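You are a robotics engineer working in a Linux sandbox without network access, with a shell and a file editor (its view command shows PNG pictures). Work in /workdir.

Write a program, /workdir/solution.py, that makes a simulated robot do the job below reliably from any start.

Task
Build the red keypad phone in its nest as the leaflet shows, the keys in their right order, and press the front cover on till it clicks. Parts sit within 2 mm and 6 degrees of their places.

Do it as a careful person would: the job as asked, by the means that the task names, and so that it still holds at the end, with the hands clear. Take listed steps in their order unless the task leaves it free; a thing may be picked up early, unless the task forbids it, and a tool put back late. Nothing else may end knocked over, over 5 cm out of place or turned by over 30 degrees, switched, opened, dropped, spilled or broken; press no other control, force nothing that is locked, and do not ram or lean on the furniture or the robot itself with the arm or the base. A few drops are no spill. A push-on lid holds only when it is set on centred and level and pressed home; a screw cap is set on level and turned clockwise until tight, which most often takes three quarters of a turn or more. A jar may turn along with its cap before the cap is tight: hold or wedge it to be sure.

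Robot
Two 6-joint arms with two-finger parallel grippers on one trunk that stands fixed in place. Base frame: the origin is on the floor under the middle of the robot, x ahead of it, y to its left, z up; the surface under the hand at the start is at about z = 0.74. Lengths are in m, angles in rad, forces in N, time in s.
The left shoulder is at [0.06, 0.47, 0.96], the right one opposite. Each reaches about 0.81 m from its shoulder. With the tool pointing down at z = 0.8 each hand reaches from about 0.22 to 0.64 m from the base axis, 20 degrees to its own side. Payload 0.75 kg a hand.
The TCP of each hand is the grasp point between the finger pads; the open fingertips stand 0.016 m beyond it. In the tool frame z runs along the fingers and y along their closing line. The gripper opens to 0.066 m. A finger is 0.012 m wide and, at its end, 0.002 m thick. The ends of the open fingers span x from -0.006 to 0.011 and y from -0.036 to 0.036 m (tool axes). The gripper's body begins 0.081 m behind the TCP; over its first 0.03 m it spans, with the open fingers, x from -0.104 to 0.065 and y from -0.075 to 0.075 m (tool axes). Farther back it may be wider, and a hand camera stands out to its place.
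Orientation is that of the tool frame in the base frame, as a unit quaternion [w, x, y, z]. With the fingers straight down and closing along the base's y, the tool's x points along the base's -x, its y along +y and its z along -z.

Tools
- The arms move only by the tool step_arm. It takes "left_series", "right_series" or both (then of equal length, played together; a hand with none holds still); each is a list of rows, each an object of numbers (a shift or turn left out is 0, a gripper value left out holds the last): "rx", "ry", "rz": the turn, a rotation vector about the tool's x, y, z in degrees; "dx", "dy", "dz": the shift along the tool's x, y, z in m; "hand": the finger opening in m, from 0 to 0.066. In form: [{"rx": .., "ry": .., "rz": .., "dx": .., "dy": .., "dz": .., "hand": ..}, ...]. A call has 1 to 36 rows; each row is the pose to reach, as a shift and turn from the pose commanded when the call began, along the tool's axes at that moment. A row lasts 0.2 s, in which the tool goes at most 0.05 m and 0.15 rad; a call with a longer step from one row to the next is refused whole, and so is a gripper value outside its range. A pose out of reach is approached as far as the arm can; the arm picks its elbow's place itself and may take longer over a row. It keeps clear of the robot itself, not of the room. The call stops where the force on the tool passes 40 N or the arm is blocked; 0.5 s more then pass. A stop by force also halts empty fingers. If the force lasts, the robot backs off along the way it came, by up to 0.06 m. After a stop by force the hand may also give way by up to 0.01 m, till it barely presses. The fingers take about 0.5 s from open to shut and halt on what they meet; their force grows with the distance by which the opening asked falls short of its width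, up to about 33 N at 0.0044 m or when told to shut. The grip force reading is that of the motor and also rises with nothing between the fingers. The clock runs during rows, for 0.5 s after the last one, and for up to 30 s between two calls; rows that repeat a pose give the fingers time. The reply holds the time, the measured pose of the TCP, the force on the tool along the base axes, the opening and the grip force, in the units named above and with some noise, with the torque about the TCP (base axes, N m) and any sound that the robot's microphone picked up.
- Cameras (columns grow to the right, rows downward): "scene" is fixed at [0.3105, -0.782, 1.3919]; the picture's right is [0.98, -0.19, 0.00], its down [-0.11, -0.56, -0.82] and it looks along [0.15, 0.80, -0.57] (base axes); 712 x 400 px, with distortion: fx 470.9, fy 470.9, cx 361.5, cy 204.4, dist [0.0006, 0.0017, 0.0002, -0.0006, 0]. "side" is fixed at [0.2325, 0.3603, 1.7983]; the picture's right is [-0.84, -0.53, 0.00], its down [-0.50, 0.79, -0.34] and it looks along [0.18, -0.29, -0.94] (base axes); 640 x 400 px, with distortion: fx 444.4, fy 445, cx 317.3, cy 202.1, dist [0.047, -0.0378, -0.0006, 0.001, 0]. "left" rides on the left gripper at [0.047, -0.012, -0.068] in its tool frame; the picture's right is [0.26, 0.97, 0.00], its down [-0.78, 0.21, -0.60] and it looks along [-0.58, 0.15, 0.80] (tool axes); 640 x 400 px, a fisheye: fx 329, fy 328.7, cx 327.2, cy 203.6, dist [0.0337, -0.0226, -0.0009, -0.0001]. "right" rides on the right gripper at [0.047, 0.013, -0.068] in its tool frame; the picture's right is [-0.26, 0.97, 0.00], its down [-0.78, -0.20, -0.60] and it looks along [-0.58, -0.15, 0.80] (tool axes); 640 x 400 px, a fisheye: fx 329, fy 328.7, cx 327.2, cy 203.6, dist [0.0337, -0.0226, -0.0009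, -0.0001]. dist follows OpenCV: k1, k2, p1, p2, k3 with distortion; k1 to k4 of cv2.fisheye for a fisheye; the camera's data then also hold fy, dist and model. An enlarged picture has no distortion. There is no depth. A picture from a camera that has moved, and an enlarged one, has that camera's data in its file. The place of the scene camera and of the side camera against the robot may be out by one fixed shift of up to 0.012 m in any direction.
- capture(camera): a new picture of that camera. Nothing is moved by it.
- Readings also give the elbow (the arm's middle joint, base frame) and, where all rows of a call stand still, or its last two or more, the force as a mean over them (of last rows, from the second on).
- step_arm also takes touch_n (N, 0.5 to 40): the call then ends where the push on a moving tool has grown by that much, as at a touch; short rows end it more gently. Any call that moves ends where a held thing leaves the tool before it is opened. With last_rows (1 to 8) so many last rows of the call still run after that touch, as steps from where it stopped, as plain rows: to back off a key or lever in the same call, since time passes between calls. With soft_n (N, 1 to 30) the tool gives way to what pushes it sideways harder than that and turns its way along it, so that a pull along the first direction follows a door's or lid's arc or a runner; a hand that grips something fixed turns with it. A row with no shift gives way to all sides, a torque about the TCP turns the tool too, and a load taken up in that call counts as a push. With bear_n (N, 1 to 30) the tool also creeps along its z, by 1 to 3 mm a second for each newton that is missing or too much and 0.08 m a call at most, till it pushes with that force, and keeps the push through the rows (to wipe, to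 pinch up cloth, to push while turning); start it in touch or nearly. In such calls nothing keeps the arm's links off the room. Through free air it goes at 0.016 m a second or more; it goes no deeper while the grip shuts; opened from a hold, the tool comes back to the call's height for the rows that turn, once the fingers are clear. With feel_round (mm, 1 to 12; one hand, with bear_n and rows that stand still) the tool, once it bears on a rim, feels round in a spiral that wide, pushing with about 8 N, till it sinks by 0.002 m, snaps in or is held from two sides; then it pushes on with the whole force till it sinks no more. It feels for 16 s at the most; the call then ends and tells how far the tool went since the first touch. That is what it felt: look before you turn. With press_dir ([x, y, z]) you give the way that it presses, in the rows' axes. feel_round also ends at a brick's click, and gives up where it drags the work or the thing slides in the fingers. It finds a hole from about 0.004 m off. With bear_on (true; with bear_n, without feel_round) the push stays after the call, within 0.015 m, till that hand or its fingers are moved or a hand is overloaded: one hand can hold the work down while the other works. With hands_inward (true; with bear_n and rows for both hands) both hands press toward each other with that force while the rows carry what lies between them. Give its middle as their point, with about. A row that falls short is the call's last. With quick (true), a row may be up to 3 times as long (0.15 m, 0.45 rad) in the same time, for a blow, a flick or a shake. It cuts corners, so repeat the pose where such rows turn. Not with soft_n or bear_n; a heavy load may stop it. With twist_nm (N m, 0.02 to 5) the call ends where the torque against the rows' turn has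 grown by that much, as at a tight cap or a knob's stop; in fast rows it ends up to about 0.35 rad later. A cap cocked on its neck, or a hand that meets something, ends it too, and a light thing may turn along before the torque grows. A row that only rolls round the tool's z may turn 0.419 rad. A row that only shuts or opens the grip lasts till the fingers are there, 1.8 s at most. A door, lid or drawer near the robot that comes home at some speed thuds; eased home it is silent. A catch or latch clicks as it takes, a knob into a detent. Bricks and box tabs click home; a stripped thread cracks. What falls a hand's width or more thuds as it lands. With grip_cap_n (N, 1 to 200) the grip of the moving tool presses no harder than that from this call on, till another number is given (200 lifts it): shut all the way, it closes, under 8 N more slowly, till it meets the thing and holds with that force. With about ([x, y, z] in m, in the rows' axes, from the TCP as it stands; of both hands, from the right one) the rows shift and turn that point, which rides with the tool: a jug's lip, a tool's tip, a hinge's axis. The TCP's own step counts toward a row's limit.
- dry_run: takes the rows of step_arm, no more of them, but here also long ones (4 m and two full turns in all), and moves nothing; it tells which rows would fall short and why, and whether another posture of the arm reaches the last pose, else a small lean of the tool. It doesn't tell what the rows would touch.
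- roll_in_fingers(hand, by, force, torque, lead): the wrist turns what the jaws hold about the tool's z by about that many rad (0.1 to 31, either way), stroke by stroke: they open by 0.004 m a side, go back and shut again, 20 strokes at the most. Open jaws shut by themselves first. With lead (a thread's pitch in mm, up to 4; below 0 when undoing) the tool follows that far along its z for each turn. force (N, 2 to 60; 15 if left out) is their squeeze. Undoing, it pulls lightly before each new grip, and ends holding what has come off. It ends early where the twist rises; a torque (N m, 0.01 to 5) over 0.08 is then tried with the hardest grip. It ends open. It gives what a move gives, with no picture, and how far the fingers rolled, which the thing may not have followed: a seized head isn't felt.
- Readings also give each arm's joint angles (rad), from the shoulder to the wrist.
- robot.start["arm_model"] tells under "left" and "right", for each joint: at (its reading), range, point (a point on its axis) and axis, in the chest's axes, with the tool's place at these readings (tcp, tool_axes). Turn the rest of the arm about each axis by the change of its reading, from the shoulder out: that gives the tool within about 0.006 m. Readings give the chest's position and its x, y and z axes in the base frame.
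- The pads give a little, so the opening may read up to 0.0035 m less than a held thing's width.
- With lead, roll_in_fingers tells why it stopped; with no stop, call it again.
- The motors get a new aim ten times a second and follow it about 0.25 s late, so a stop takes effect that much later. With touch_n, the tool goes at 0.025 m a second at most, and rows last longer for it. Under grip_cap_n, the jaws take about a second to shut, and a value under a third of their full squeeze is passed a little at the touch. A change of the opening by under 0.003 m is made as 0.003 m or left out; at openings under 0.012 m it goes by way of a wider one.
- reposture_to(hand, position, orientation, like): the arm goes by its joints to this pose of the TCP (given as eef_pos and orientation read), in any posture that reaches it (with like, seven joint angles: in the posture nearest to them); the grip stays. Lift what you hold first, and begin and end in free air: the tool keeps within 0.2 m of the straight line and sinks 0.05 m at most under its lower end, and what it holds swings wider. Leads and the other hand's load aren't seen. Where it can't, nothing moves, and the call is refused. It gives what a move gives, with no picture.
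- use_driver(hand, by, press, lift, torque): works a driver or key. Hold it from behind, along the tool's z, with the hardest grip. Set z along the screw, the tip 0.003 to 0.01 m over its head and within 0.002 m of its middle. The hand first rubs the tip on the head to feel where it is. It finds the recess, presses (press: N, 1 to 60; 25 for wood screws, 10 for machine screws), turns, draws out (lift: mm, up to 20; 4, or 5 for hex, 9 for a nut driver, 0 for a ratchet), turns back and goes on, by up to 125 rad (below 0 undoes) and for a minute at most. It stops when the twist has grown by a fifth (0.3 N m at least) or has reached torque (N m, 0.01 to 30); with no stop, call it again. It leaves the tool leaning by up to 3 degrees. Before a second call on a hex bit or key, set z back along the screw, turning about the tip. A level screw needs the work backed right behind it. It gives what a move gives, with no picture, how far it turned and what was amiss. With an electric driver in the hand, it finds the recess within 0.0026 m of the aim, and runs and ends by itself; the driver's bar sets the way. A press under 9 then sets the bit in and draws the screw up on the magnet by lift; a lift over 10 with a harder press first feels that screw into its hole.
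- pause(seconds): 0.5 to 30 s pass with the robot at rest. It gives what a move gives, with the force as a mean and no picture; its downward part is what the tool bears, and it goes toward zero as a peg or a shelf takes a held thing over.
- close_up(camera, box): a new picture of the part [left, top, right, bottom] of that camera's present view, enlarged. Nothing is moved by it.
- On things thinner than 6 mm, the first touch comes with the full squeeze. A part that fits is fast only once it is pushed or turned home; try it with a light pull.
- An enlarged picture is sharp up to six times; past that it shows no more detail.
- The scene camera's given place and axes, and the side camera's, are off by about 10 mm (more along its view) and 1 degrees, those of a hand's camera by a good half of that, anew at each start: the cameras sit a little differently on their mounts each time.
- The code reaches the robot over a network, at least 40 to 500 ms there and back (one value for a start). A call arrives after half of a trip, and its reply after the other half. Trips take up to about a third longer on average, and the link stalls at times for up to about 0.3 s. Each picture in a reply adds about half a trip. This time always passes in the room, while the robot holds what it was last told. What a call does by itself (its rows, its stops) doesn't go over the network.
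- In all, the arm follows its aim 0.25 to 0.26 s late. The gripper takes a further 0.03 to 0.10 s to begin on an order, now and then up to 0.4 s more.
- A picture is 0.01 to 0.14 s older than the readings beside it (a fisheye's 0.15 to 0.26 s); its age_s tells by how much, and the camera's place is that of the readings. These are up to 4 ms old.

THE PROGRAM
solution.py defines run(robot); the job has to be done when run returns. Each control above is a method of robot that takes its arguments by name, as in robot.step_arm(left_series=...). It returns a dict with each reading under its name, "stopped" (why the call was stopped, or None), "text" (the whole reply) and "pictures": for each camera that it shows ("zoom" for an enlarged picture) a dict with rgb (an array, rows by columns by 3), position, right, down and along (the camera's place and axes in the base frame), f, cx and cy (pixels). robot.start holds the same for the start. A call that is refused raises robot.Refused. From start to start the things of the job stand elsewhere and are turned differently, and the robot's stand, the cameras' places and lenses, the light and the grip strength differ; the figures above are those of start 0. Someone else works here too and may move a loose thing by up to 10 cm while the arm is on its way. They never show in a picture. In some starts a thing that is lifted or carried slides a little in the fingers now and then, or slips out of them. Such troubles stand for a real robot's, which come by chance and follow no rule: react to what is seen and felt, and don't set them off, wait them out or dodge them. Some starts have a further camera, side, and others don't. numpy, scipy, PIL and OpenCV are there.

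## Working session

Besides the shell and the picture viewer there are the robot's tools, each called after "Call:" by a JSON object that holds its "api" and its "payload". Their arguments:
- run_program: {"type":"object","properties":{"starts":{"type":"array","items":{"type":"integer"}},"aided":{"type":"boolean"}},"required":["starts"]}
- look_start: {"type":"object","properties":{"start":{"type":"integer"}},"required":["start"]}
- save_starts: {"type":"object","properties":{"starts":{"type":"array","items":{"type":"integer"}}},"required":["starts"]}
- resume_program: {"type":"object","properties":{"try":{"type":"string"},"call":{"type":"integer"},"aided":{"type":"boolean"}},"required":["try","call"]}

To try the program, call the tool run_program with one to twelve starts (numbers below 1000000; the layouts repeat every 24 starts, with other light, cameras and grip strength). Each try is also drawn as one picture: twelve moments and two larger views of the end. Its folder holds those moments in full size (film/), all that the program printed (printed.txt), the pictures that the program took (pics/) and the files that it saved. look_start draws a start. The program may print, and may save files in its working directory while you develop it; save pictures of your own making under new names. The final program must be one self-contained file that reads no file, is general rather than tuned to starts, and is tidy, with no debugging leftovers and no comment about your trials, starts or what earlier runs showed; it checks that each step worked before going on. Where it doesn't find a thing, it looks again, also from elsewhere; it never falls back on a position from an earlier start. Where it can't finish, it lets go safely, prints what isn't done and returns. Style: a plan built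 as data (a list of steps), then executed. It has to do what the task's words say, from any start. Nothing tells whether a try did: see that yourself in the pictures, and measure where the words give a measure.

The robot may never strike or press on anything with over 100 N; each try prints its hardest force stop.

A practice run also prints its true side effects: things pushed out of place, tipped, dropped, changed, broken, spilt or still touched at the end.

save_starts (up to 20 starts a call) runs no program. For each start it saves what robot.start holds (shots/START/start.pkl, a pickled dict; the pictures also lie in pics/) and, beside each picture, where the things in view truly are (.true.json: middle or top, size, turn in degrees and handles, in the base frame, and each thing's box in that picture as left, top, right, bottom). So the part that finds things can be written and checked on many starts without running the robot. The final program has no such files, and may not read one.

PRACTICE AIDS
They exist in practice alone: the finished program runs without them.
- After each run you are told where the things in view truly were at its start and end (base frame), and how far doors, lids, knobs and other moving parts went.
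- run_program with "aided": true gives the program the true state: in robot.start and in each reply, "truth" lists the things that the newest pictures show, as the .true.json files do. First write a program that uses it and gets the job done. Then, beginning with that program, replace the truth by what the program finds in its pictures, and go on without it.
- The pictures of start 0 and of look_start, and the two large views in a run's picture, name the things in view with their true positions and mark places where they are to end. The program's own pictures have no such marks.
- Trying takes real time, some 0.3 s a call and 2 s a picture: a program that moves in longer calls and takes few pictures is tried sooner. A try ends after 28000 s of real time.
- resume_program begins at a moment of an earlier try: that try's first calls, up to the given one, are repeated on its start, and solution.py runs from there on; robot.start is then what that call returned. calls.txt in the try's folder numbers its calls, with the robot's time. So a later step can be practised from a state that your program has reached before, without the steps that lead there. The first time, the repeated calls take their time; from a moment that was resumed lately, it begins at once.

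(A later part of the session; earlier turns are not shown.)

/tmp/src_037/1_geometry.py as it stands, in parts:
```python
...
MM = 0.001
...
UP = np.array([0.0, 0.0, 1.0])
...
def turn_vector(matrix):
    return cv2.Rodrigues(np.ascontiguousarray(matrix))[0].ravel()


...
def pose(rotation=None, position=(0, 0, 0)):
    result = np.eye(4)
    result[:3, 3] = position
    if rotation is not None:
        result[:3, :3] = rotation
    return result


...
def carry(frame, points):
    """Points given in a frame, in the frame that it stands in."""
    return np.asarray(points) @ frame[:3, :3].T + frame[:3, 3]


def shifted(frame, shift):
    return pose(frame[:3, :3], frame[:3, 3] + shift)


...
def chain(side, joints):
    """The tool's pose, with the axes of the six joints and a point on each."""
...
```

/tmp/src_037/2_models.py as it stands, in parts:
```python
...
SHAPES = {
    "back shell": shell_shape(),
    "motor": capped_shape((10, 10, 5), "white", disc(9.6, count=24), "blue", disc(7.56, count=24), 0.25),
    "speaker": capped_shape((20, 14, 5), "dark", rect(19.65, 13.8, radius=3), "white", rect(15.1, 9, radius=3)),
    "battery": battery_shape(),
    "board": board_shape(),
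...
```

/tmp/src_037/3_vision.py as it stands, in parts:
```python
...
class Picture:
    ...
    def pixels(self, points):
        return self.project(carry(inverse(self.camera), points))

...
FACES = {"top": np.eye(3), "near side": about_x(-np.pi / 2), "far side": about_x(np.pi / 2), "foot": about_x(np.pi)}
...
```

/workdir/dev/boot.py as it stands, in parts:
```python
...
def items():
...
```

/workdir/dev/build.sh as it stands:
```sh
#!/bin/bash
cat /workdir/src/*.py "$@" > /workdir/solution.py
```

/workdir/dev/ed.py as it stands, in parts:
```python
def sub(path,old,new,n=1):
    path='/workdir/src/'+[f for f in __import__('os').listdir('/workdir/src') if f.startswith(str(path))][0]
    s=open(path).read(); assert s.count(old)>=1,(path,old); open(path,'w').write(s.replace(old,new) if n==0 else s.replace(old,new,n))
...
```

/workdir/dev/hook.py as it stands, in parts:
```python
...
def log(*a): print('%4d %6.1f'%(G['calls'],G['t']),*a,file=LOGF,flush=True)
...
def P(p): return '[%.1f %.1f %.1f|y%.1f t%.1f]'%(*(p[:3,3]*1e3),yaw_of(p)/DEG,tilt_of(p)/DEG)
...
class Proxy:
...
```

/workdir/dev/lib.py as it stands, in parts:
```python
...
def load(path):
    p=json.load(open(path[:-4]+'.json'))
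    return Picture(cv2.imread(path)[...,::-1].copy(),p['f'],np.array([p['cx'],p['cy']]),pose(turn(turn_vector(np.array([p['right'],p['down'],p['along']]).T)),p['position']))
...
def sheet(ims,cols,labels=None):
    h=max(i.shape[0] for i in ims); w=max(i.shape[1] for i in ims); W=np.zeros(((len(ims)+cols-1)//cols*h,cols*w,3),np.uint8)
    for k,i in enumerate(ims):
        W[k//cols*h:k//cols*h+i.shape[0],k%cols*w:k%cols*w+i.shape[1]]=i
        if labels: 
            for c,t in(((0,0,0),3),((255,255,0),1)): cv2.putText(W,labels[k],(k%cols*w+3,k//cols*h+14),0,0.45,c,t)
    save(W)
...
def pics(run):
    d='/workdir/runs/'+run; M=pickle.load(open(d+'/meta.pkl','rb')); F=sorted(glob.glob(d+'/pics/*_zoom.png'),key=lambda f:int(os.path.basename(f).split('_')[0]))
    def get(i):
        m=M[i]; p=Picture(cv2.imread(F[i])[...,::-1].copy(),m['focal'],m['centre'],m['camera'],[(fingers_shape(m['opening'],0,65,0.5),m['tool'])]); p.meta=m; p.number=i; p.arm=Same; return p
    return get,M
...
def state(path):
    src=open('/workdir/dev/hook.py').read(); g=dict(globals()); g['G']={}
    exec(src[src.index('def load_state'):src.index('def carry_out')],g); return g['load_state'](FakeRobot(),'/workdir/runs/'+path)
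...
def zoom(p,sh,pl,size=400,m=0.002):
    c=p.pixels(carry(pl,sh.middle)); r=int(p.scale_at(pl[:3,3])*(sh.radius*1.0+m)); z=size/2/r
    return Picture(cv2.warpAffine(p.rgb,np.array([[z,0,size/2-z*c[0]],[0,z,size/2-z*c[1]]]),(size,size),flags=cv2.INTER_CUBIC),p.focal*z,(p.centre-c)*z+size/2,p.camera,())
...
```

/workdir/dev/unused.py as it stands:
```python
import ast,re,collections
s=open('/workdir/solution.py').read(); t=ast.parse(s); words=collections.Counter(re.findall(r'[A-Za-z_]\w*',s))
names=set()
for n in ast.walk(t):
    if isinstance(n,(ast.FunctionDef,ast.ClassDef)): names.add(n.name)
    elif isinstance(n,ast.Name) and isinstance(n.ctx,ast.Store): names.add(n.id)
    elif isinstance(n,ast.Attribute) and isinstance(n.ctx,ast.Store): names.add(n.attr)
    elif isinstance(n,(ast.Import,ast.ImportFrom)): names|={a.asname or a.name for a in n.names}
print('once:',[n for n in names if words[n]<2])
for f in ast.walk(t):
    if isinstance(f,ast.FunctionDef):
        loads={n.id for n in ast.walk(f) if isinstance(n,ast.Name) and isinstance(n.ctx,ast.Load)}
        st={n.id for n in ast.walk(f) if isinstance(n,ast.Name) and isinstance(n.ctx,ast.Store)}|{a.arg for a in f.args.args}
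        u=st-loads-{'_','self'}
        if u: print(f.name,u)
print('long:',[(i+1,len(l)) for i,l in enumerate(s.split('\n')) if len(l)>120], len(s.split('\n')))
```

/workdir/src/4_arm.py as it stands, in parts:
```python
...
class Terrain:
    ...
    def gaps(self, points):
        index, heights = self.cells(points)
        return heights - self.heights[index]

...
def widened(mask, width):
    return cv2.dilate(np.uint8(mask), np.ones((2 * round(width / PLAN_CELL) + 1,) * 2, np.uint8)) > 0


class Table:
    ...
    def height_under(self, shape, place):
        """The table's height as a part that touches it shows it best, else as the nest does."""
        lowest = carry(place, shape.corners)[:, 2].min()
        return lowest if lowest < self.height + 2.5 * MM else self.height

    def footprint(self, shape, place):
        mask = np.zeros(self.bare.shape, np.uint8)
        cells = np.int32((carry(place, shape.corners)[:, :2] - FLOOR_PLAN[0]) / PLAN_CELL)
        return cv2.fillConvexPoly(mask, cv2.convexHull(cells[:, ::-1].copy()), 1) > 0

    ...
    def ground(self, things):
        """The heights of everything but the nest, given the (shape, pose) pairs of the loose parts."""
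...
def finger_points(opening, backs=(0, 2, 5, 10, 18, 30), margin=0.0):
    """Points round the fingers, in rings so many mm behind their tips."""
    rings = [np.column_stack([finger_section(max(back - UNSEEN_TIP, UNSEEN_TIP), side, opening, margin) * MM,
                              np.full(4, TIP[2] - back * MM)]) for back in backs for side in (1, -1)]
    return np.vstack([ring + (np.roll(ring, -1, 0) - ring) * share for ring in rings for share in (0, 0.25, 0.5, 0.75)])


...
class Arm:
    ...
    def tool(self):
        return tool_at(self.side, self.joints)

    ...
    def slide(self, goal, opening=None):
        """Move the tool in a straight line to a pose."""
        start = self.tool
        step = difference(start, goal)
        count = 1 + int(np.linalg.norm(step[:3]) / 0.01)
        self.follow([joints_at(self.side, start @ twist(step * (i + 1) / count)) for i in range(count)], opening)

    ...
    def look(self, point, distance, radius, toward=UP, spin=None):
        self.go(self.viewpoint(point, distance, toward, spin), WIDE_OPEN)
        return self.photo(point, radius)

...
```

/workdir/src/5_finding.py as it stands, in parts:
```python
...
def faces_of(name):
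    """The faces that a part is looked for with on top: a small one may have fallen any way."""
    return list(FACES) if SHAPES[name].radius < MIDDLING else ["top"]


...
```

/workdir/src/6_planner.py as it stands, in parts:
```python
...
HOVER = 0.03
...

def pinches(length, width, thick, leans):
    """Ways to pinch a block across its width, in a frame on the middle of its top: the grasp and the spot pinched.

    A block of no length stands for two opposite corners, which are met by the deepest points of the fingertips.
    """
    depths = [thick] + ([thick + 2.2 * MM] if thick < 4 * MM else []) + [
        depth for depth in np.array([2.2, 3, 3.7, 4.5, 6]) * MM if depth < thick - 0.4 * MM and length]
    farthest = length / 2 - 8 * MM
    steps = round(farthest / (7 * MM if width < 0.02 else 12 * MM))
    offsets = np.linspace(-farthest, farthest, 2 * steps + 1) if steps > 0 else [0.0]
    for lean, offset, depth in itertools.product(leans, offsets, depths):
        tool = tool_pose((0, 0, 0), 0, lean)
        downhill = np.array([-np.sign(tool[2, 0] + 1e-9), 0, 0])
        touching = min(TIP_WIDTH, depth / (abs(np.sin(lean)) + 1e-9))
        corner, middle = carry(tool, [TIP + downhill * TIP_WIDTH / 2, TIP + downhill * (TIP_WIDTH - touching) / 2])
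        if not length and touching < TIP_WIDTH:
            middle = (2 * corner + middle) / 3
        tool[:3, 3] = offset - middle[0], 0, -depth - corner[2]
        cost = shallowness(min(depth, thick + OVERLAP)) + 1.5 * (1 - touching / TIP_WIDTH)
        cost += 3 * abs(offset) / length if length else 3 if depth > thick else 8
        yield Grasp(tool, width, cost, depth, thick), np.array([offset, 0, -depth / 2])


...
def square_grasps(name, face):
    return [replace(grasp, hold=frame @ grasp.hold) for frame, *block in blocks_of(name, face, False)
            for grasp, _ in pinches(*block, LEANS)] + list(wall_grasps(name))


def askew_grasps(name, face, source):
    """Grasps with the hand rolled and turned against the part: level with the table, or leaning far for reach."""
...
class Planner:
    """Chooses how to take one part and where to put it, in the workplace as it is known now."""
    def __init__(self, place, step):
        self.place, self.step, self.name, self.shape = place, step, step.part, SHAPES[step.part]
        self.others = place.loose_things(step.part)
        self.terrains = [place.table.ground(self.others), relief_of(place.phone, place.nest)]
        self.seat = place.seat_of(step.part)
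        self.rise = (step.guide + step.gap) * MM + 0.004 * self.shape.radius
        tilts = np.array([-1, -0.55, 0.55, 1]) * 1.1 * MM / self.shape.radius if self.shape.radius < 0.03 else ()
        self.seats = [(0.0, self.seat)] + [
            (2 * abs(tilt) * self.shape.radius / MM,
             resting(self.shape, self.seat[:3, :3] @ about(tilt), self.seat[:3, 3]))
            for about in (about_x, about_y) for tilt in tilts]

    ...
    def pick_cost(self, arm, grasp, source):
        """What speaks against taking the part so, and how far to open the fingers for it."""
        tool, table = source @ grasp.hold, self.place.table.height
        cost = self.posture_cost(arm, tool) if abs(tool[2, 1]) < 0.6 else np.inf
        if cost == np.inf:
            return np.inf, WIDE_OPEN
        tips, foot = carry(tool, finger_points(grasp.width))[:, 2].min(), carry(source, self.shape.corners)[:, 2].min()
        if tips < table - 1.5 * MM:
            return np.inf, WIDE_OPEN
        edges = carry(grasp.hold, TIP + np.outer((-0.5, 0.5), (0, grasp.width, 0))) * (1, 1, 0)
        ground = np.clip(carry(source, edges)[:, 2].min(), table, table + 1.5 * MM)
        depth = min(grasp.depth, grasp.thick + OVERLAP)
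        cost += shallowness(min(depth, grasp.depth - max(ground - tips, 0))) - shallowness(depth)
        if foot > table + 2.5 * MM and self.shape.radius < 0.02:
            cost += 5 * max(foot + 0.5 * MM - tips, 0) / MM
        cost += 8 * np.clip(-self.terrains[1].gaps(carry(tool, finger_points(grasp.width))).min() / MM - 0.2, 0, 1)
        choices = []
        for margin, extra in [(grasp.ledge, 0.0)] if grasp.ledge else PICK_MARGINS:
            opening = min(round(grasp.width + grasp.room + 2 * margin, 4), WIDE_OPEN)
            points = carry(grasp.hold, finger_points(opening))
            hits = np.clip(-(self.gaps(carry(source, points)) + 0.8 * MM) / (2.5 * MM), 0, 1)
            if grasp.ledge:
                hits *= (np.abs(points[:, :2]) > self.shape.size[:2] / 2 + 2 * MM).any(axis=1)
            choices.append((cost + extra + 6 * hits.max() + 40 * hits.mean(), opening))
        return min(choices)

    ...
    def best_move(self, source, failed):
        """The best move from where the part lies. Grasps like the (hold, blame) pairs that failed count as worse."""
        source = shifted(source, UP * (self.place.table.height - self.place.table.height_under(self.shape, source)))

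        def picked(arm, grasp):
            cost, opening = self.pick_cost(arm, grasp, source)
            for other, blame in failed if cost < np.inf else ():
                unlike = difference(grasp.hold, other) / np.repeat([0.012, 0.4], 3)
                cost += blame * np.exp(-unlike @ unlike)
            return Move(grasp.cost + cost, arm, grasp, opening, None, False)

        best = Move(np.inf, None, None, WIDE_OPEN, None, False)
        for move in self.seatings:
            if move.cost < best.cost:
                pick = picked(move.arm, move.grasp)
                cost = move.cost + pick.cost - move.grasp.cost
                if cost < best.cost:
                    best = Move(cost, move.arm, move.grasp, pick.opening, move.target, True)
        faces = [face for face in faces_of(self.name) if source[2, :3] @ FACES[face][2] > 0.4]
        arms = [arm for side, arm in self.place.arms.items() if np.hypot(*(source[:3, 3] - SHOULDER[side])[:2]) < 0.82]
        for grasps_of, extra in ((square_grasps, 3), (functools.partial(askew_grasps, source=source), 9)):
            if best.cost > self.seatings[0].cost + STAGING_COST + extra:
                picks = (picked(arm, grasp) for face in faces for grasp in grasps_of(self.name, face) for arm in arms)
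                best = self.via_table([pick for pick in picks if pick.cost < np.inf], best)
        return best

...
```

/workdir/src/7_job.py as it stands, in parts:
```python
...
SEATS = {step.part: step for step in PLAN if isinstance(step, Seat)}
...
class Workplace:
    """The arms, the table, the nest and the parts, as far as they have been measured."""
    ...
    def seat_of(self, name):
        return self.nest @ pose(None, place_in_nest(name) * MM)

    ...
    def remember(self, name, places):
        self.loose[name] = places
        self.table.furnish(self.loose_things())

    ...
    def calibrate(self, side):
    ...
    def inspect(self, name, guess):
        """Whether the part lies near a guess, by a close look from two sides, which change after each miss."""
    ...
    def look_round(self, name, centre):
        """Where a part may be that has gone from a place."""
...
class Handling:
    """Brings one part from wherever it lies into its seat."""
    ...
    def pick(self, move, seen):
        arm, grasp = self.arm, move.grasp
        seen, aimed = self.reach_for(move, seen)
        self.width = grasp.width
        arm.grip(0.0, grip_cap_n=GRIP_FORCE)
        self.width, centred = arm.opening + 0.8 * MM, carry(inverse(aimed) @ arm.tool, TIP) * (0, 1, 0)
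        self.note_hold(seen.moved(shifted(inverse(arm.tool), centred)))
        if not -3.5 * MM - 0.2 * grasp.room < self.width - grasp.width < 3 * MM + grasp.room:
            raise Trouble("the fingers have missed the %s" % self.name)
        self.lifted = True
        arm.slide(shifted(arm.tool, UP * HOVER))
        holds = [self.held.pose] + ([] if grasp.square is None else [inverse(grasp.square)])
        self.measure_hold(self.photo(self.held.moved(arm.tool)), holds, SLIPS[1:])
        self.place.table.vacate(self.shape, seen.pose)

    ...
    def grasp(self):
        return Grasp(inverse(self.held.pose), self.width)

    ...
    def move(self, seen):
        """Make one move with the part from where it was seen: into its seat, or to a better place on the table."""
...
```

View /workdir/dev/v.png

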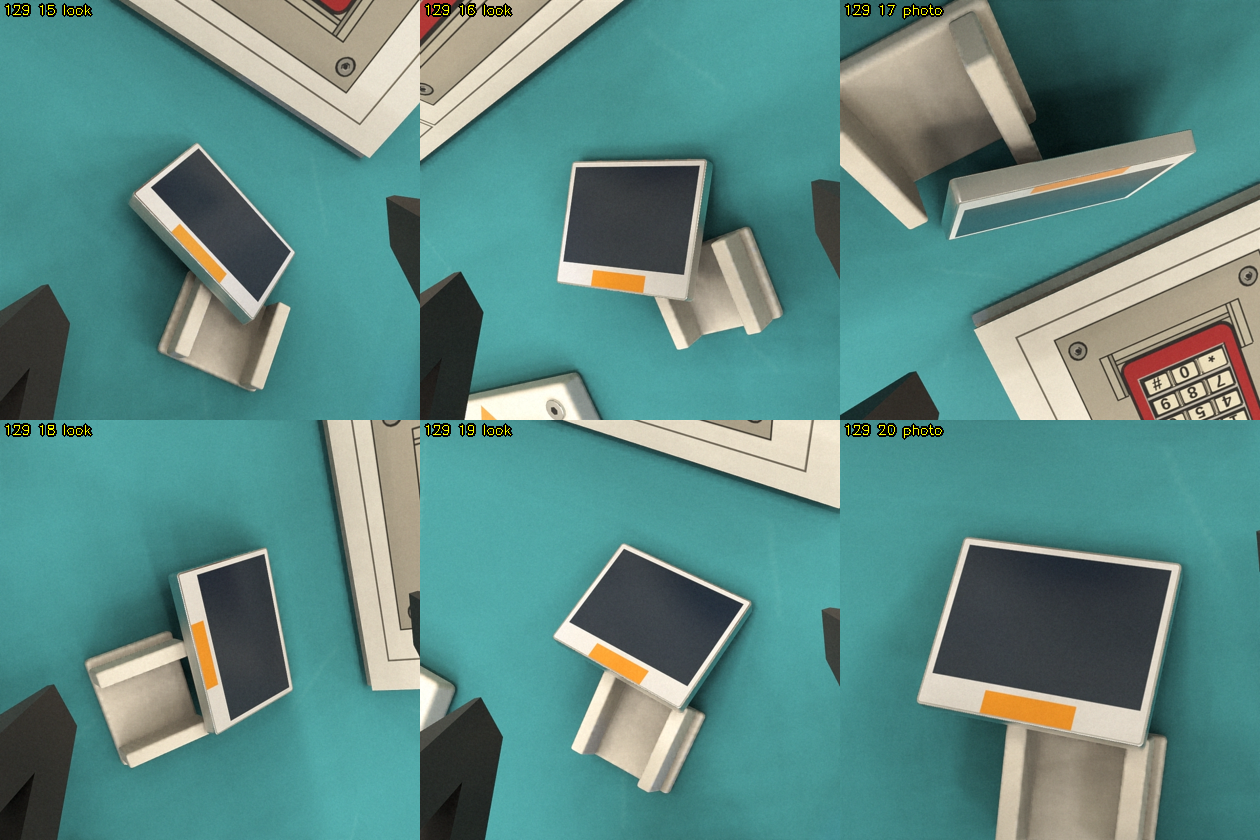

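```bash
cd /workdir/dev; export OMP_NUM_THREADS=1 OPENBLAS_NUM_THREADS=1; cat lib.py; ./build.sh; python p5.py 037_start33 035_start9 2>&1 | head -30
```

```text
import glob,sys,json,pickle,time,os
for f in sorted(glob.glob('/workdir/src/*.py')): exec(compile(open(f).read(),f,'exec'))
np.set_printoptions(linewidth=200,suppress=True,precision=2)
def load(path):
    p=json.load(open(path[:-4]+'.json'))
    return Picture(cv2.imread(path)[...,::-1].copy(),p['f'],np.array([p['cx'],p['cy']]),pose(turn(turn_vector(np.array([p['right'],p['down'],p['along']]).T)),p['position']))
def draw(pic,scene,size=None):
    ids,lut,_=render(pic,scene); im=cv2.resize(np.uint8(pic.rgb),None,fx=2,fy=2,interpolation=cv2.INTER_CUBIC)
    e=(ids!=np.roll(ids,1,0))|(ids!=np.roll(ids,1,1))
    if size and size<600: e=e|np.roll(e,1,0)|np.roll(e,1,1)
    im[e]=(255,0,255)
    return im if size is None else cv2.resize(im,(size,size*im.shape[0]//im.shape[1]),interpolation=cv2.INTER_AREA)
def save(im,path='/workdir/dev/v.png'): cv2.imwrite(path,np.ascontiguousarray(np.uint8(im)[...,::-1]))
def sheet(ims,cols,labels=None):
    h=max(i.shape[0] for i in ims); w=max(i.shape[1] for i in ims); W=np.zeros(((len(ims)+cols-1)//cols*h,cols*w,3),np.uint8)
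    for k,i in enumerate(ims):
        W[k//cols*h:k//cols*h+i.shape[0],k%cols*w:k%cols*w+i.shape[1]]=i
        if labels: 
            for c,t in(((0,0,0),3),((255,255,0),1)): cv2.putText(W,labels[k],(k%cols*w+3,k//cols*h+14),0,0.45,c,t)
    save(W)
TRUE={'red back shell':'back shell','white battery':'battery','ringer speaker':'speaker','vibration motor':'motor','motor':'motor','earpiece':'earpiece','keypad board':'board','key frame':'key frame','small display':'display','red front cover':'front cover','call key row':'call row','key row one to three':'row 123','key row four to six':'row 456','key row seven to nine':'row 789','star key row':'row *0#'}
class Same:
    posed=staticmethod(lambda p:p)
def pics(run):
    d='/workdir/runs/'+run; M=pickle.load(open(d+'/meta.pkl','rb')); F=sorted(glob.glob(d+'/pics/*_zoom.png'),key=lambda f:int(os.path.basename(f).split('_')[0]))
    def get(i):
        m=M[i]; p=Picture(cv2.imread(F[i])[...,::-1].copy(),m['focal'],m['centre'],m['camera'],[(fingers_shape(m['opening'],0,65,0.5),m['tool'])]); p.meta=m; p.number=i; p.arm=Same; return p
    return get,M
class FakeRobot:
    def __init__(s): s.start=pickle.load(open('/workdir/shots/0/start.pkl','rb'))
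def state(path):
    src=open('/workdir/dev/hook.py').read(); g=dict(globals()); g['G']={}
    exec(src[src.index('def load_state'):src.index('def carry_out')],g); return g['load_state'](FakeRobot(),'/workdir/runs/'+path)
def P(p): return '[%.1f %.1f %.1f|y%.1f t%.1f]'%(*(p[:3,3]*1e3),yaw_of(p)/DEG,tilt_of(p)/DEG)
def zoom(p,sh,pl,size=400,m=0.002):
    c=p.pixels(carry(pl,sh.middle)); r=int(p.scale_at(pl[:3,3])*(sh.radius*1.0+m)); z=size/2/r
    return Picture(cv2.warpAffine(p.rgb,np.array([[z,0,size/2-z*c[0]],[0,z,size/2-z*c[1]]]),(size,size),flags=cv2.INTER_CUBIC),p.focal*z,(p.centre-c)*z+size/2,p.camera,())
def show(p,sh,pl,size=400,m=0.004,plain=False): return cv2.resize(draw(zoom(p,sh,pl,size,m),[] if plain else [(sh,pl)]),(size,size),interpolation=cv2.INTER_AREA)
def survey_pics(run,w):
    get,M=pics(run); last=int([l for l in open('/workdir/runs/%s/log.txt'%run) if 'survey pic' in l][0].split('pic')[1].split()[0])
    first=max(i for i,m in enumerate(M) if m['by']=='calibrate')+8
    return [get(i) for i in range(first,last+1)]
037_start33 [656.7 -77.1 749.6|y-111.8 t24.9]
   ('r', 3, '[-24. -24.  -5.]') c9.4 g5.7 post3.7 tilt42 d6.0 o37 [ -7. -15.   2.] [64. 49.]
   ('r', 3, '[-23. -32.  -7.]') c14.1 g6.7 post7.3 tilt35 d4.5 o40 [ -8. -16.   2.] [68. 37.]
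   ('r', 42, '[ 0.  0. 24.]') c15.4 g7.0 post8.3 tilt45 d5.7 o64 [-0.  1.  2.] [68. 43.]
   ('r', 53, '[0. 0. 0.]') c18.3 g11.2 post4.2 tilt43 d3.5 o60 [-1.  2.  4.] [64. 52.]
   ('r', 53, '[ 5. -6. -0.]') c20.4 g13.9 post5.8 tilt43 d3.5 o64 [-1.  2.  1.] [66. 48.]
   ('r', 3, '[-15. -43.  -6.]') c20.8 g7.8 post4.0 tilt32 d4.5 o41 [ 12. -16.   1.] [65. 43.]
   ('r', 53, '[ 5. -6.  0.]') c21.9 g13.8 post7.1 tilt35 d3.5 o64 [-1.  2.  0.] [69. 37.]
   ('r', 31, '[ 24.  -3. -16.]') c22.4 g13.0 post9.2 tilt43 d3.5 o52 [-1.  2. -3.] [69. 42.]
   ('r', 4, '[  0. -53.   0.]') c24.8 g8.4 post6.1 tilt38 d3.7 o37 [ -7. -17.   0.] [68. 40.]
   ('r', 51, '[ 10. -12.  -0.]') c25.4 g18.2 post7.2 tilt43 d3.5 o64 [-0.  2. -3.] [67. 46.]
Traceback (most recent call last):
  File "/workdir/dev/p5.py", line 15, in <module>
    for run in sys.argv[1:]: listing(run)
                             ~~~~~~~^^^^^
  File "/workdir/dev/p5.py", line 3, in listing
    S=pickle.load(open('../runs/%s/seen.pkl'%run,'rb')); w=state(run+'/state_%d.pkl'%PLAN.index(SEATS[name])); src=[q for j,n,q in S if n==name][which]
                                                           ~~~~~^^^^^^^^^^^^^^^^^^^^^^^^^^^^^^^^^^^^^^^^^^^^^
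  File "/workdir/dev/lib.py", line 33, in state
    exec(src[src.index('def load_state'):src.index('def carry_out')],g); return g['load_state'](FakeRobot(),'/workdir/runs/'+path)
                                                                                ~~~~~~~~~~~~~~~^^^^^^^^^^^^^^^^^^^^^^^^^^^^^^^^^^^
  File "<string>", line 2, in load_state
FileNotFoundError: [Errno 2] No such file or directory: '/workdir/runs/035_start9/state_6.pkl'
```

```bash
cd /workdir; sed -n 1,284p src/2_models.py | head -300
```

```text
# ---------------------------------------------------------------- shapes (given in mm)

COLOURS = {"mat": (66, 150, 153), "white": (228, 226, 212), "dark": (52, 52, 54), "red": (185, 48, 52),
           "green": (52, 130, 72), "blue": (62, 105, 200), "yellow": (232, 180, 60),
           "grey": (170, 170, 165), "navy": (35, 48, 66)}
CORNERS = ((1, 1), (-1, 1), (-1, -1), (1, -1))
WALL_SHADE = 0.62


def rect(width, length, x=0.0, y=0.0, radius=0.0):
    arc = np.linspace(0, 1, 5) if radius else [0]
    return np.array([(x + a * (width / 2 - radius) + radius * np.cos((k + t) * np.pi / 2),
                      y + b * (length / 2 - radius) + radius * np.sin((k + t) * np.pi / 2))
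                     for k, (a, b) in enumerate(CORNERS) for t in arc])


def span(x0, x1, y0, y1):
    return rect(abs(x1 - x0), abs(y1 - y0), (x0 + x1) / 2, (y0 + y1) / 2)


def disc(diameter, x=0.0, y=0.0, count=16):
    angles = np.arange(count) * 2 * np.pi / count
    return np.column_stack([x + diameter / 2 * np.cos(angles), y + diameter / 2 * np.sin(angles)])


def oval(x, y, half_width, half_height):
    ring = disc(2, count=14) * (half_width, half_height) + (x, y)
    return np.vstack([ring, ring[:1]]).ravel()


def stroke(numbers, width):
    """The outline of a pen stroke through x, y, x, y, ..."""
    line = np.reshape(numbers, (-1, 2))
    along = np.gradient(line, axis=0)
    across = along[:, ::-1] * (1, -1) / np.linalg.norm(along, axis=1, keepdims=True) * width / 2
    return np.vstack([line + across, (line - across)[::-1]])


@dataclass
class Slab:
    """An outline drawn up from one height to another, tapering if it has another outline on top."""
    colour: str
    bottom: float
    top: float
    outline: np.ndarray
    holes: tuple = ()
    top_outline: np.ndarray = None
    shade: float = 1.0
    trust: float = 1.0

    def rings(self, height):
        outline = self.outline
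        if self.top_outline is not None:
            outline = outline + (self.top_outline - outline) * (height - self.bottom) / (self.top - self.bottom)
        loops = [outline] + [hole[::-1] for hole in self.holes]
        return [np.column_stack([loop, np.full(len(loop), height)]) * MM for loop in loops]


def print_on(colour, height, outline, **options):
    return Slab(colour, height, height, np.array(outline, float), **options)


def guides(colour, bottom, top, x, y, width, length, arm, chamfer, shade=1.0):
    """The four chamfered corners of a pocket."""
    slabs, thick = [], 1.6
    for a, b in CORNERS:
        def block(x0, x1, y0, y1):
            return span(x + a * (width / 2 + x0), x + a * (width / 2 + x1),
                        y + b * (length / 2 + y0), y + b * (length / 2 + y1))
        slabs += [Slab(colour, bottom, top, block(0, thick, -arm, thick), (),
                       block(chamfer, thick, -arm, thick), shade),
                  Slab(colour, bottom, top, block(-arm, 0, 0, thick), (), block(-arm, 0, chamfer, thick), shade)]
    return slabs


class Shape:
    """A stack of slabs, as faces to paint and edges to look for. Its origin is the middle of its foot."""

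    def __init__(self, size, slabs, lettered=False):
        self.size, self.slabs, self.lettered = np.array(size) * MM, slabs, lettered
        self.middle = UP * self.size[2] / 2
        self.radius = np.linalg.norm(self.size) / 2
        self.corners = np.array(list(itertools.product((-0.5, 0.5), (-0.5, 0.5), (0, 1)))) * self.size
        self.colours = np.array([np.array(COLOURS[slab.colour]) * slab.shade * shade
                                 for slab in slabs for shade in (1, WALL_SHADE)], np.float32)
        levels = sorted({height for slab in slabs for height in (slab.bottom, slab.top)})
        self.caps = [(slab.rings(slab.bottom), slab.rings(slab.top)) for slab in slabs]
        pieces, whole = [], []
        for index, slab in enumerate(slabs):
            cuts = [height for height in levels if slab.bottom <= height <= slab.top]
            pieces += [(index, quad) for low, high in zip(cuts, cuts[1:]) for quad in self.quads(slab, low, high)]
            whole += [(index, quad) for quad in self.quads(slab, slab.bottom, slab.top)]
        self.piece_slab, self.pieces = map(np.array, zip(*pieces))
        self.wall_slab, self.walls = map(np.array, zip(*whole))
        lengths = [len(ring) for rings, _ in self.caps for ring in rings]
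        self.previous_wall = np.concatenate([np.roll(np.arange(end - length, end), 1)
                                             for end, length in zip(np.cumsum(lengths), lengths)])
        self.wall_trust = np.array([slab.trust for slab in slabs])[self.wall_slab]

    @staticmethod
    def quads(slab, low, high):
        return [quad for below, above in zip(slab.rings(low), slab.rings(high))
                for quad in np.stack([below, np.roll(below, -1, 0), np.roll(above, -1, 0), above], axis=1)]


def assembled(things):
    """One shape of (shape, position in mm) pairs, with the size of the first."""
    slabs = []
    for shape, (x, y, z) in things:
        def moved(outline):
            return None if outline is None else outline + (x, y)

        slabs += [Slab(slab.colour, round(slab.bottom + z, 2), round(slab.top + z, 2), moved(slab.outline),
                       tuple(map(moved, slab.holes)), moved(slab.top_outline), slab.shade, slab.trust)
                  for slab in shape.slabs]
    return Shape(things[0][0].size / MM, slabs)


NEST_TOP, SHELL_FLOOR, SHELL_RIM, BOARD_SEAT, BOARD_TOP = 8.3, 1.3, 5.7, 7.1, 1.2
PINS = ((18, 54), (-18, 54), (21, -56), (-21, -56))


def nest_shape():
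    top, tall = NEST_TOP, NEST_TOP + 5
    slabs = [Slab("white", 0, top, rect(100, 170.2, radius=1.5)),
             print_on("yellow", top, [(-9.9, 70.5), (9.9, 70.5), (0, 83.1)]),
             Slab("white", top, tall, span(-28.1, 28.1, -62.5, -68.4), (), span(-28.1, 28.1, -64.9, -68.4))]
    for a, b in CORNERS:
        slabs += [Slab("grey", top, top + 2.2, disc(8, a * 42.3, b * 76.4)),
                  print_on("dark", top + 2.2, disc(2.7, a * 42.3, b * 76.4, 12)),
                  Slab("white", top, tall, span(a * 28.1, a * 34.3, b * 46.7, b * 68.4), (),
                       span(a * 30.6, a * 34.3, b * 46.7, b * 68.4))]
    slabs += [Slab("white", top, tall, span(a * 12.2, a * 28.1, 62.5, 68.4), (), span(a * 12.2, a * 28.1, 64.9, 68.4))
              for a in (1, -1)]
    return Shape((100, 170, top), slabs)


def shell_shape():
    floor, inside = SHELL_FLOOR, rect(53.05, 121.3, radius=4.4)
    slabs = [Slab("red", 0, floor, inside, shade=0.8, trust=0),
             Slab("red", 0, SHELL_RIM, rect(56.3, 124.65, radius=6), (inside,)),
             Slab("red", 2, SHELL_RIM, span(-7, 7, 62.3, 65.7))]
    for a in (-1, 0, 1):
        slabs += [Slab("yellow", floor, 4.6, rect(2, 2, a * 6, 8.8)),
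                  print_on("red", floor, rect(14.8, 1, -10.5, 34 + a * 3.5), shade=0.4)]
    for x, y in PINS:
        slabs += [Slab("red", floor, BOARD_SEAT, disc(5.1, x, y), shade=0.9),
                  Slab("red", BOARD_SEAT, 9.9, disc(2.4, x, y, 10), trust=0.5),
                  Slab("red", 9.9, 12, disc(2.4, x, y, 10), (), disc(0.6, x, y, 10), trust=0)]
    for pocket in ((0, -18, 34.7, 50.7, 6), (-10.5, 34, 20.7, 14.7, 4), (14.5, 34, 10.7, 10.7, 4)):
        slabs += guides("red", floor, 4, *pocket, chamfer=1, shade=0.9)
    return Shape((56, 124, SHELL_RIM), slabs)


def cover_shape():
    outline, inside = rect(56, 124.1, radius=6), rect(52.8, 120.8, radius=4.4)
    keys, lens, window = span(-21.8, 21.8, -52, 3.8), span(-22, 22, 11, 45), span(-20.2, 20.2, 15.1, 43)
    return Shape((56, 124, 8), [
        Slab("red", 0, 7.6, outline, (inside,), trust=0.35),
        Slab("dark", 0, 7.6, inside, (inside * 0.99,), trust=0),
        Slab("red", 7.6, 8, outline, (keys, window), rect(55.4, 123.5, radius=5.7), trust=0.35),
        print_on("red", 8, span(-24, 24, -54.5, 5.5), holes=(keys,)),
        print_on("dark", 8, span(-24.3, 24.2, 6.7, 46.5), holes=(lens,)),
        print_on("dark", 8, lens, holes=(window,), trust=0.3),
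        *(print_on("dark", 8, rect(11.3, 0.9, 0, 52.3 + a * 1.8)) for a in (-1, 0, 1))])


def battery_shape():
    return Shape((34, 50, 5.5), [
        Slab("dark", 0, 5.5, rect(34, 50, radius=1.6)),
        print_on("white", 5.5, span(-16.4, 16.4, -24.45, 18)),
        print_on("blue", 5.5, span(-16.4, 16.4, -10.1, -2.6)),
        print_on("grey", 5.5, span(-10.3, 10.5, -20.5, -13.6), shade=0.8, trust=0),
        *(print_on("yellow", 5.5, rect(4.2, 4.6, a * 6.1, 21.8)) for a in (-1, 0, 1))])


def board_shape():
    top = BOARD_TOP
    return Shape((50, 118, top), [
        Slab("green", 0, top, rect(50.5, 118.9, radius=3.8), tuple(disc(2.9, x, y, 10) for x, y in PINS)),
        print_on("white", top, span(-23.45, 23.45, -52.1, 4.1)),
        print_on("yellow", top, span(-8, 8, 9, 12.5)),
        *(print_on("grey", top, disc(5.5, a * 14, -2 - b * 11)) for a in (-1, 0, 1) for b in range(5)),
        *guides("white", top, 3.2, 0, 27, 42.7, 34.7, 6, 0.7),
        *guides("white", top, 3.2, 0, 52.4, 14.7, 6.7, 2.5, 0.7)])


def display_shape():
    return Shape((42, 34, 3.5), [
        Slab("white", 0, 3.5, rect(41.75, 33.75, radius=0.6)),
        print_on("navy", 3.5, span(-19.35, 19.35, -10.85, 15.4)),
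        print_on("yellow", 3.5, span(-8.45, 8.45, -16.45, -12.3))])


def frame_shape():
    return Shape((49, 64, 2.4), [
        Slab("dark", 0, 2.4, span(-24.65, 24.65, -32, -24.15), (disc(3.2, 21, -29, 12), disc(3.2, -21, -29, 12)),
             shade=1.3),
        *(Slab("dark", 0, 2.4, span(a * 20.85, a * 24.65, -24.15, 32), (), span(a * 22, a * 24.65, -24.15, 32), 1.2)
          for a in (1, -1)),
        *(Slab("dark", 0, 2.4, rect(41.8, 1.05, 0, -13.57 + 11.02 * k)) for k in range(4)),
        Slab("dark", 0, 2.4, span(-20.9, 20.9, 29.95, 32))])


SIX = (1.3, 1.5, 0.85, 2.2, 0.1, 2.4, -0.95, 1.9, -1.45, 0.5, -1.45, -0.9, -1, -2.1, 0, -2.48,
       1, -2.1, 1.4, -1, 1.05, -0.1, 0.1, 0.28, -1, -0.2)
HANDSET = (1.55, [(-3.7, -1.65, -2.65, 0.75), (-2.9, 0.88, 2.9, 0.88), (2.65, 0.75, 3.7, -1.65)])
GLYPHS = {  # the pen's width and its strokes
    "1": (1.0, [(0.1, 2.8, 0.1, -2.5), (-1.85, -2.45, 2, -2.45), (-1.85, 1.45, -0.1, 2.45)]),
    "2": (1.0, [(-1.45, 1.15, -1.05, 2.05, 0, 2.35, 1, 2.05, 1.3, 1.2, 0.85, 0.25, -0.9, -1.25, -1.55, -2.3),
                (-2.05, -2.42, 1.92, -2.42)]),
    "3": (1.0, [(-1.45, 1.25, -1, 2.1, 0, 2.35, 1, 2.05, 1.25, 1.2, 0.8, 0.3, -0.65, 0),
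                (0, 0, 1.05, -0.45, 1.42, -1.3, 1.05, -2.15, 0, -2.47, -1.05, -2.15, -1.5, -1.3)]),
    "4": (0.95, [(0.87, 2.8, 0.87, -2.85), (-2.25, -1.28, 2.15, -1.28), (-1.8, -1.1, 0.6, 2.6)]),
    "5": (1.0, [(1.7, 2.38, -1.35, 2.38), (-1.2, 2.8, -1.4, -0.35),
                (-1.1, -0.1, 0.2, 0.42, 1.15, 0, 1.48, -1, 1.05, -2.05, 0, -2.43, -1, -2.15, -1.5, -1.45)]),
    "6": (1.0, [SIX]),
    "7": (1.05, [(-2, 2.3, 1.88, 2.3), (1.45, 2.1, 0.3, 0.3, -0.4, -1.4, -0.6, -2.85)]),
    "8": (1.0, [oval(0, 1.28, 1.3, 1.12), oval(0, -1.2, 1.47, 1.25)]),
    "9": (1.0, [-np.array(SIX) - 0.04]),
    "0": (1.0, [oval(-0.07, 0, 1.45, 2.45)]),
    "*": (0.7, [(-0.07, -0.75, -0.07 + 1.55 * np.sin(k * 72 * DEG), -0.75 + 1.55 * np.cos(k * 72 * DEG))
                for k in range(5)]),
    "#": (0.58, [(-1.55, -2.85, -0.35, 2.75), (0.35, -2.85, 1.55, 2.75),
                 (-1.95, 0.88, 2.15, 0.88), (-2.15, -1.08, 1.98, -1.08)]),
    "call": HANDSET,
    "OK": (0.8, [oval(-2.05, 0, 1.65, 1.73), (0.93, 2, 0.93, -2.08), (1.2, -0.5, 3.7, 2), (2.1, 0.1, 3.8, -2.08)]),
    "end": HANDSET}
KEY_GROUNDS = {"call": "green", "OK": "dark", "end": "red"}


def row_shape(keys):
    top = 6.2
    slabs = [Slab("white", 0, 3, rect(41, 9, radius=1.2))]
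    for x, key in zip((-14, 0, 14), keys):
        slabs.append(Slab("white", 3, top, rect(13, 9, x, 0, 1.5)))
        if key in KEY_GROUNDS:
            slabs.append(print_on(KEY_GROUNDS[key], top, rect(11.6, 7.55, x, 0, 0.8), shade=1.25))
        width, strokes = GLYPHS[key]
        slabs += [print_on("white" if key in KEY_GROUNDS else "dark", top, stroke(line, width) + (x, 0), trust=0.7)
                  for line in strokes]
    return Shape((41, 9, top), slabs, lettered=keys[0] not in KEY_GROUNDS)


def capped_shape(size, colour, outline, cap_colour, cap, trust=1.0):
    return Shape(size, [Slab(colour, 0, size[2], outline, trust=trust), print_on(cap_colour, size[2], cap)])


UNSEEN_TIP = 1.2


def finger_section(back, side, opening, margin=0.0):
    """A finger's cross-section, so many mm behind its visible end, in the tool's x and y."""
    inner, middle = opening / MM / 2 - 0.2, TIP[0] / MM
    return span(middle - 5 - 0.368 * back - margin, middle + 5 + 0.199 * back + margin,
                side * (inner + 0.103 * back - margin), side * (inner + 1.45 + 0.448 * back + margin))


def fingers_shape(opening, near, far, margin=0.0):
    """Both fingers in the tool's frame, between two distances behind their visible ends."""
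    tip = TIP[2] / MM - UNSEEN_TIP
    return Shape((30, 60, 30), [
        Slab("dark", tip - far, tip - near + margin, finger_section(far, side, opening, margin), (),
             finger_section(near, side, opening, margin), 0.8) for side in (1, -1)])


NEST = nest_shape()
SHAPES = {
    "back shell": shell_shape(),
    "motor": capped_shape((10, 10, 5), "white", disc(9.6, count=24), "blue", disc(7.56, count=24), 0.25),
    "speaker": capped_shape((20, 14, 5), "dark", rect(19.65, 13.8, radius=3), "white", rect(15.1, 9, radius=3)),
    "battery": battery_shape(),
    "board": board_shape(),
    "earpiece": capped_shape((14, 6, 3.5), "dark", rect(13.6, 5.7, radius=1), "yellow", rect(12.7, 4.9, radius=0.6)),
    "display": display_shape(),
    "key frame": frame_shape(),
    "call row": row_shape(("call", "OK", "end")),
    "row 123": row_shape("123"),
    "row 456": row_shape("456"),
    "row 789": row_shape("789"),
    "row *0#": row_shape("*0#"),
    "front cover": cover_shape()}
```

```bash
cd /workdir/dev; export OMP_NUM_THREADS=1 OPENBLAS_NUM_THREADS=1; cat > p6.py <<'E'
from lib import *
run='037_start33'; name='display'
S=pickle.load(open('../runs/%s/seen.pkl'%run,'rb')); w=state(run+'/state_6.pkl'); j,src=[(j,q) for j,n,q in S if n==name][0]
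get,M=pics(run)
pl=Planner(w,SEATS[name]); out={}
for g in [g for f in faces_of(name) if src[2,:3]@FACES[f][2]>0.4 for g in itertools.chain(square_grasps(name,f),askew_grasps(name,f,src))]:
    arm=w.arms['right']; c,o=pl.pick_cost(arm,g,src)
    if c<np.inf:
        sq=g.hold if g.square is None else g.square; tw=np.round(np.degrees(turn_vector(g.hold[:3,:3]@sq[:3,:3].T))); key=(round(g.width*1e3),str(tw))
        if key not in out or c+g.cost<out[key][0]: out[key]=(c+g.cost,g,o)
L=sorted(out.items(),key=lambda x:x[1][0]); ims=[];lab=[]
for k,(c,g,o) in [L[0],L[2],L[3]]:
    for i in (j-1,j):
        p=zoom(get(i),SHAPES[name],src,420,0.02); im=np.uint8(p.rgb).copy()
        for op,col in ((o,(255,0,0)),(g.width+g.room,(0,255,0))):
            pts=carry(src@g.hold,finger_points(op,(0,2,5,10,18)))
            for q,z in zip(p.pixels(pts),pts[:,2]): cv2.circle(im,tuple(int(v) for v in q),2 if z<w.table.height+0.011 else 1,col if z<w.table.height+0.011 else (255,255,0),-1)
        ims.append(im); lab.append(str(k)+' c%.1f'%c)
sheet([ims[i] for i in (0,2,4,1,3,5)],3,[lab[i] for i in (0,2,4,1,3,5)])
E
python p6.py
```

```text
(no output)
```

View /workdir/dev/v.png

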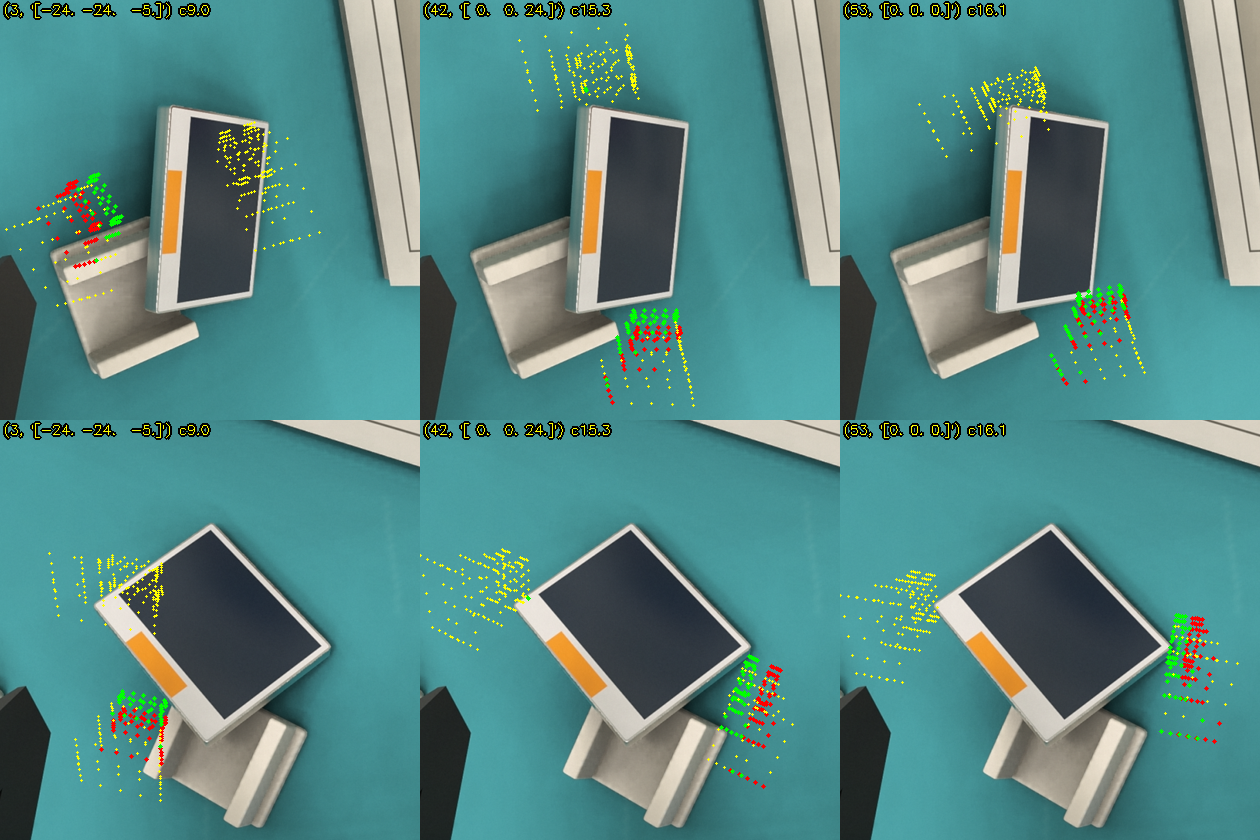

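```bash
cd /workdir/dev; export OMP_NUM_THREADS=1 OPENBLAS_NUM_THREADS=1; cat ed.py; cat > e1.py <<'E'
from ed import *
sub('6_', """        cost += 8 * np.clip(-self.terrains[1].gaps(carry(tool, finger_points(grasp.width))).min() / MM - 0.2, 0, 1)
""", """        shut = carry(tool, finger_points(grasp.width))
        for terrain in [self.terrains[1]] + [self.beside] * (grasp.square is not None):
            cost += 8 * np.clip(-terrain.gaps(shut).min() / MM - 0.2, 0, 1)
""")
sub('6_', """        self.seat = place.seat_of(step.part)
        self.rise""", """        self.beside = copy.deepcopy(self.terrains[0])
        self.seat = place.seat_of(step.part)
        self.rise""")
sub('6_', """        source = shifted(source, UP * (self.place.table.height - self.place.table.height_under(self.shape, source)))
""", """        table = self.place.table
        source = shifted(source, UP * (table.height - table.height_under(self.shape, source)))
        self.beside.heights[widened(table.footprint(self.shape, source), 3 * MM) | table.bare] = -1
""")
sub('6_', "FACES[face][2] > 0.4]", "FACES[face][2] > 0.5]")
sub('7_', """        self.lifted = True
        arm.slide(shifted(arm.tool, UP * HOVER))
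""", """        start = arm.tool
        try:
            arm.slide(shifted(start, UP * HOVER))
        finally:
            self.lifted = arm.tool[2, 3] > start[2, 3] + 0.3 * HOVER
""")
E
python e1.py; ./build.sh; python p5.py 037_start33 | head -8; grep -n "lifted" ../src/*.py
```

```text
def sub(path,old,new,n=1):
    path='/workdir/src/'+[f for f in __import__('os').listdir('/workdir/src') if f.startswith(str(path))][0]
    s=open(path).read(); assert s.count(old)>=1,(path,old); open(path,'w').write(s.replace(old,new) if n==0 else s.replace(old,new,n))
def between(path,a,b,new):
    path='/workdir/src/'+[f for f in __import__('os').listdir('/workdir/src') if f.startswith(str(path))][0]
    s=open(path).read(); i=s.index(a); j=s.index(b,i) if b else len(s); open(path,'w').write(s[:i]+new+s[j:])
037_start33 [656.7 -77.1 749.6|y-111.8 t24.9]
   ('r', 3, '[-24. -24.  -5.]') c9.4 g5.7 post3.7 tilt42 d6.0 o37 [ -7. -15.   2.] [64. 49.]
   ('r', 3, '[-23. -32.  -7.]') c14.1 g6.7 post7.3 tilt35 d4.5 o40 [ -8. -16.   2.] [68. 37.]
   ('r', 53, '[0. 0. 0.]') c20.4 g11.2 post4.9 tilt44 d3.5 o60 [-1.  2.  4.] [64. 50.]
   ('r', 53, '[ 5. -6. -0.]') c20.8 g13.9 post5.8 tilt43 d3.5 o64 [-1.  2.  1.] [66. 48.]
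   ('r', 3, '[-15. -43.  -6.]') c20.8 g7.8 post4.0 tilt32 d4.5 o41 [ 12. -16.   1.] [65. 43.]
   ('r', 53, '[ 5. -6.  0.]') c22.7 g13.8 post7.1 tilt35 d3.5 o64 [-1.  2.  0.] [69. 37.]
   ('r', 42, '[ 0.  0. 24.]') c23.4 g7.0 post8.3 tilt45 d5.7 o64 [-0.  1.  2.] [68. 43.]
../src/4_arm.py:99:        """A part has been lifted from this pose: the mat is bare there, unless the part lay on a rack."""
../src/4_arm.py:311:            lifted = self.solve(shifted(tool, UP * height + inward * back))
../src/4_arm.py:312:            if lifted is not None:
../src/4_arm.py:313:                return lifted
../src/6_planner.py:19:# Low walls by which a thin part can be lifted, as (middle, size, room beside them for a fingertip) in mm.
../src/7_job.py:308:        self.lifted = False
../src/7_job.py:405:            self.lifted = arm.tool[2, 3] > start[2, 3] + 0.3 * HOVER
../src/7_job.py:415:        self.held, self.lifted, arm.load = None, False, np.zeros((0, 3))
../src/7_job.py:460:        """Free the hand after a trouble; what it has lifted is set down on the table."""
../src/7_job.py:462:        for _ in range(3 * self.lifted):
../src/7_job.py:469:            if not (self.lifted and self.is_holding()):
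../src/7_job.py:490:            blamed.append((move.grasp.hold, 0.0 if isinstance(trouble, Lost) and not self.lifted else 4.0))
```

```bash
cd /workdir/dev; export OMP_NUM_THREADS=1 OPENBLAS_NUM_THREADS=1; cat > e1.py <<'E'
from ed import *
sub('6_', """        shut = carry(tool, finger_points(grasp.width))
        for terrain in [self.terrains[1]] + [self.beside] * (grasp.square is not None):
            cost += 8 * np.clip(-terrain.gaps(shut).min() / MM - 0.2, 0, 1)
""", """        cost += jam_cost(self.terrains[1], tool, grasp.width)
""")
sub('6_', """        self.beside = copy.deepcopy(self.terrains[0])
""", "")
sub('6_', """        self.beside.heights[widened(table.footprint(self.shape, source), 3 * MM) | table.bare] = -1
""", """        beside = table.ground(self.others)
        beside.heights[widened(table.footprint(self.shape, source), 3 * MM) | table.bare] = -1
""")
sub('6_', """            for other, blame in failed if cost < np.inf else ():
""", """            if cost < np.inf and grasp.square is not None:
                cost += jam_cost(beside, source @ grasp.hold, grasp.width)
            for other, blame in failed if cost < np.inf else ():
""")
sub('6_', """def pinches(length""", '''def jam_cost(terrain, tool, width):
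    """What speaks against shutting the fingers to this width, where they may meet something else first."""
    return 8 * np.clip(-terrain.gaps(carry(tool, finger_points(width))).min() / MM - 0.2, 0, 1)


def pinches(length''')
E
python e1.py; ./build.sh; python unused.py; cat > p7.py <<'E'
from lib import *
for run in sys.argv[1:]:
    name='display'
    S=pickle.load(open('../runs/%s/seen.pkl'%run,'rb')); w=state(run+'/state_6.pkl'); j,src=[(j,q) for j,n,q in S if n==name][0]
    t=time.time(); m=Planner(w,SEATS[name]).best_move(src,[]); print(run,P(src),m.cost,m.grasp.width,m.grasp.square is None,m.to_seat,time.time()-t)
E
python p7.py 037_start33 033_start17 037_start24; cat > x8.py <<'E'
def run(robot):
    robot=Proxy(robot)
    try:
        w=Workplace(robot); w.calibrate('right')
        global side_for,faces_of; side_for=lambda p:'right'
        c=[np.array(t['centre']) for t in robot.start['truth'] if t['name']=='small display'][0]
        w.arms['right'].look(np.array([0.36,0.0,0.74]),0.22,0.125) and None
        w.remember('display',w.look_round('display',c))
        log('===== 6 display (')
        for k in range(6):
            if not w.inspect('display',w.loose['display'][0]) and not any(w.inspect('display',g) for g in w.look_round('display',c)[:2]): break
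            seen=w.loose['display'][0]
            if seen.pose[0,3]<0.5: break
            w.survey=lambda:None
            try: Handling(w,SEATS['display']).move(seen)
            except Trouble as e: log('RESULT',e); break
    except Exception: log(traceback.format_exc()); print(traceback.format_exc()[-600:])
    log('END cpu %.0f'%time.process_time())
E
./build.sh hook.py x8.py
```

```text
once: []
long: [] 2561
037_start33 [656.7 -77.1 750.2|y-111.8 t24.9] 35.281651150198954 0.042 False False 2.062312602996826
033_start17 [643.3 -34.5 753.0|y-95.6 t0.3] 28.5410213770566 0.053237024344425184 True False 2.302182197570801
037_start24 [636.6 -34.3 752.9|y-75.5 t0.1] 19.75663201800098 0.042 True False 2.120054244995117
```

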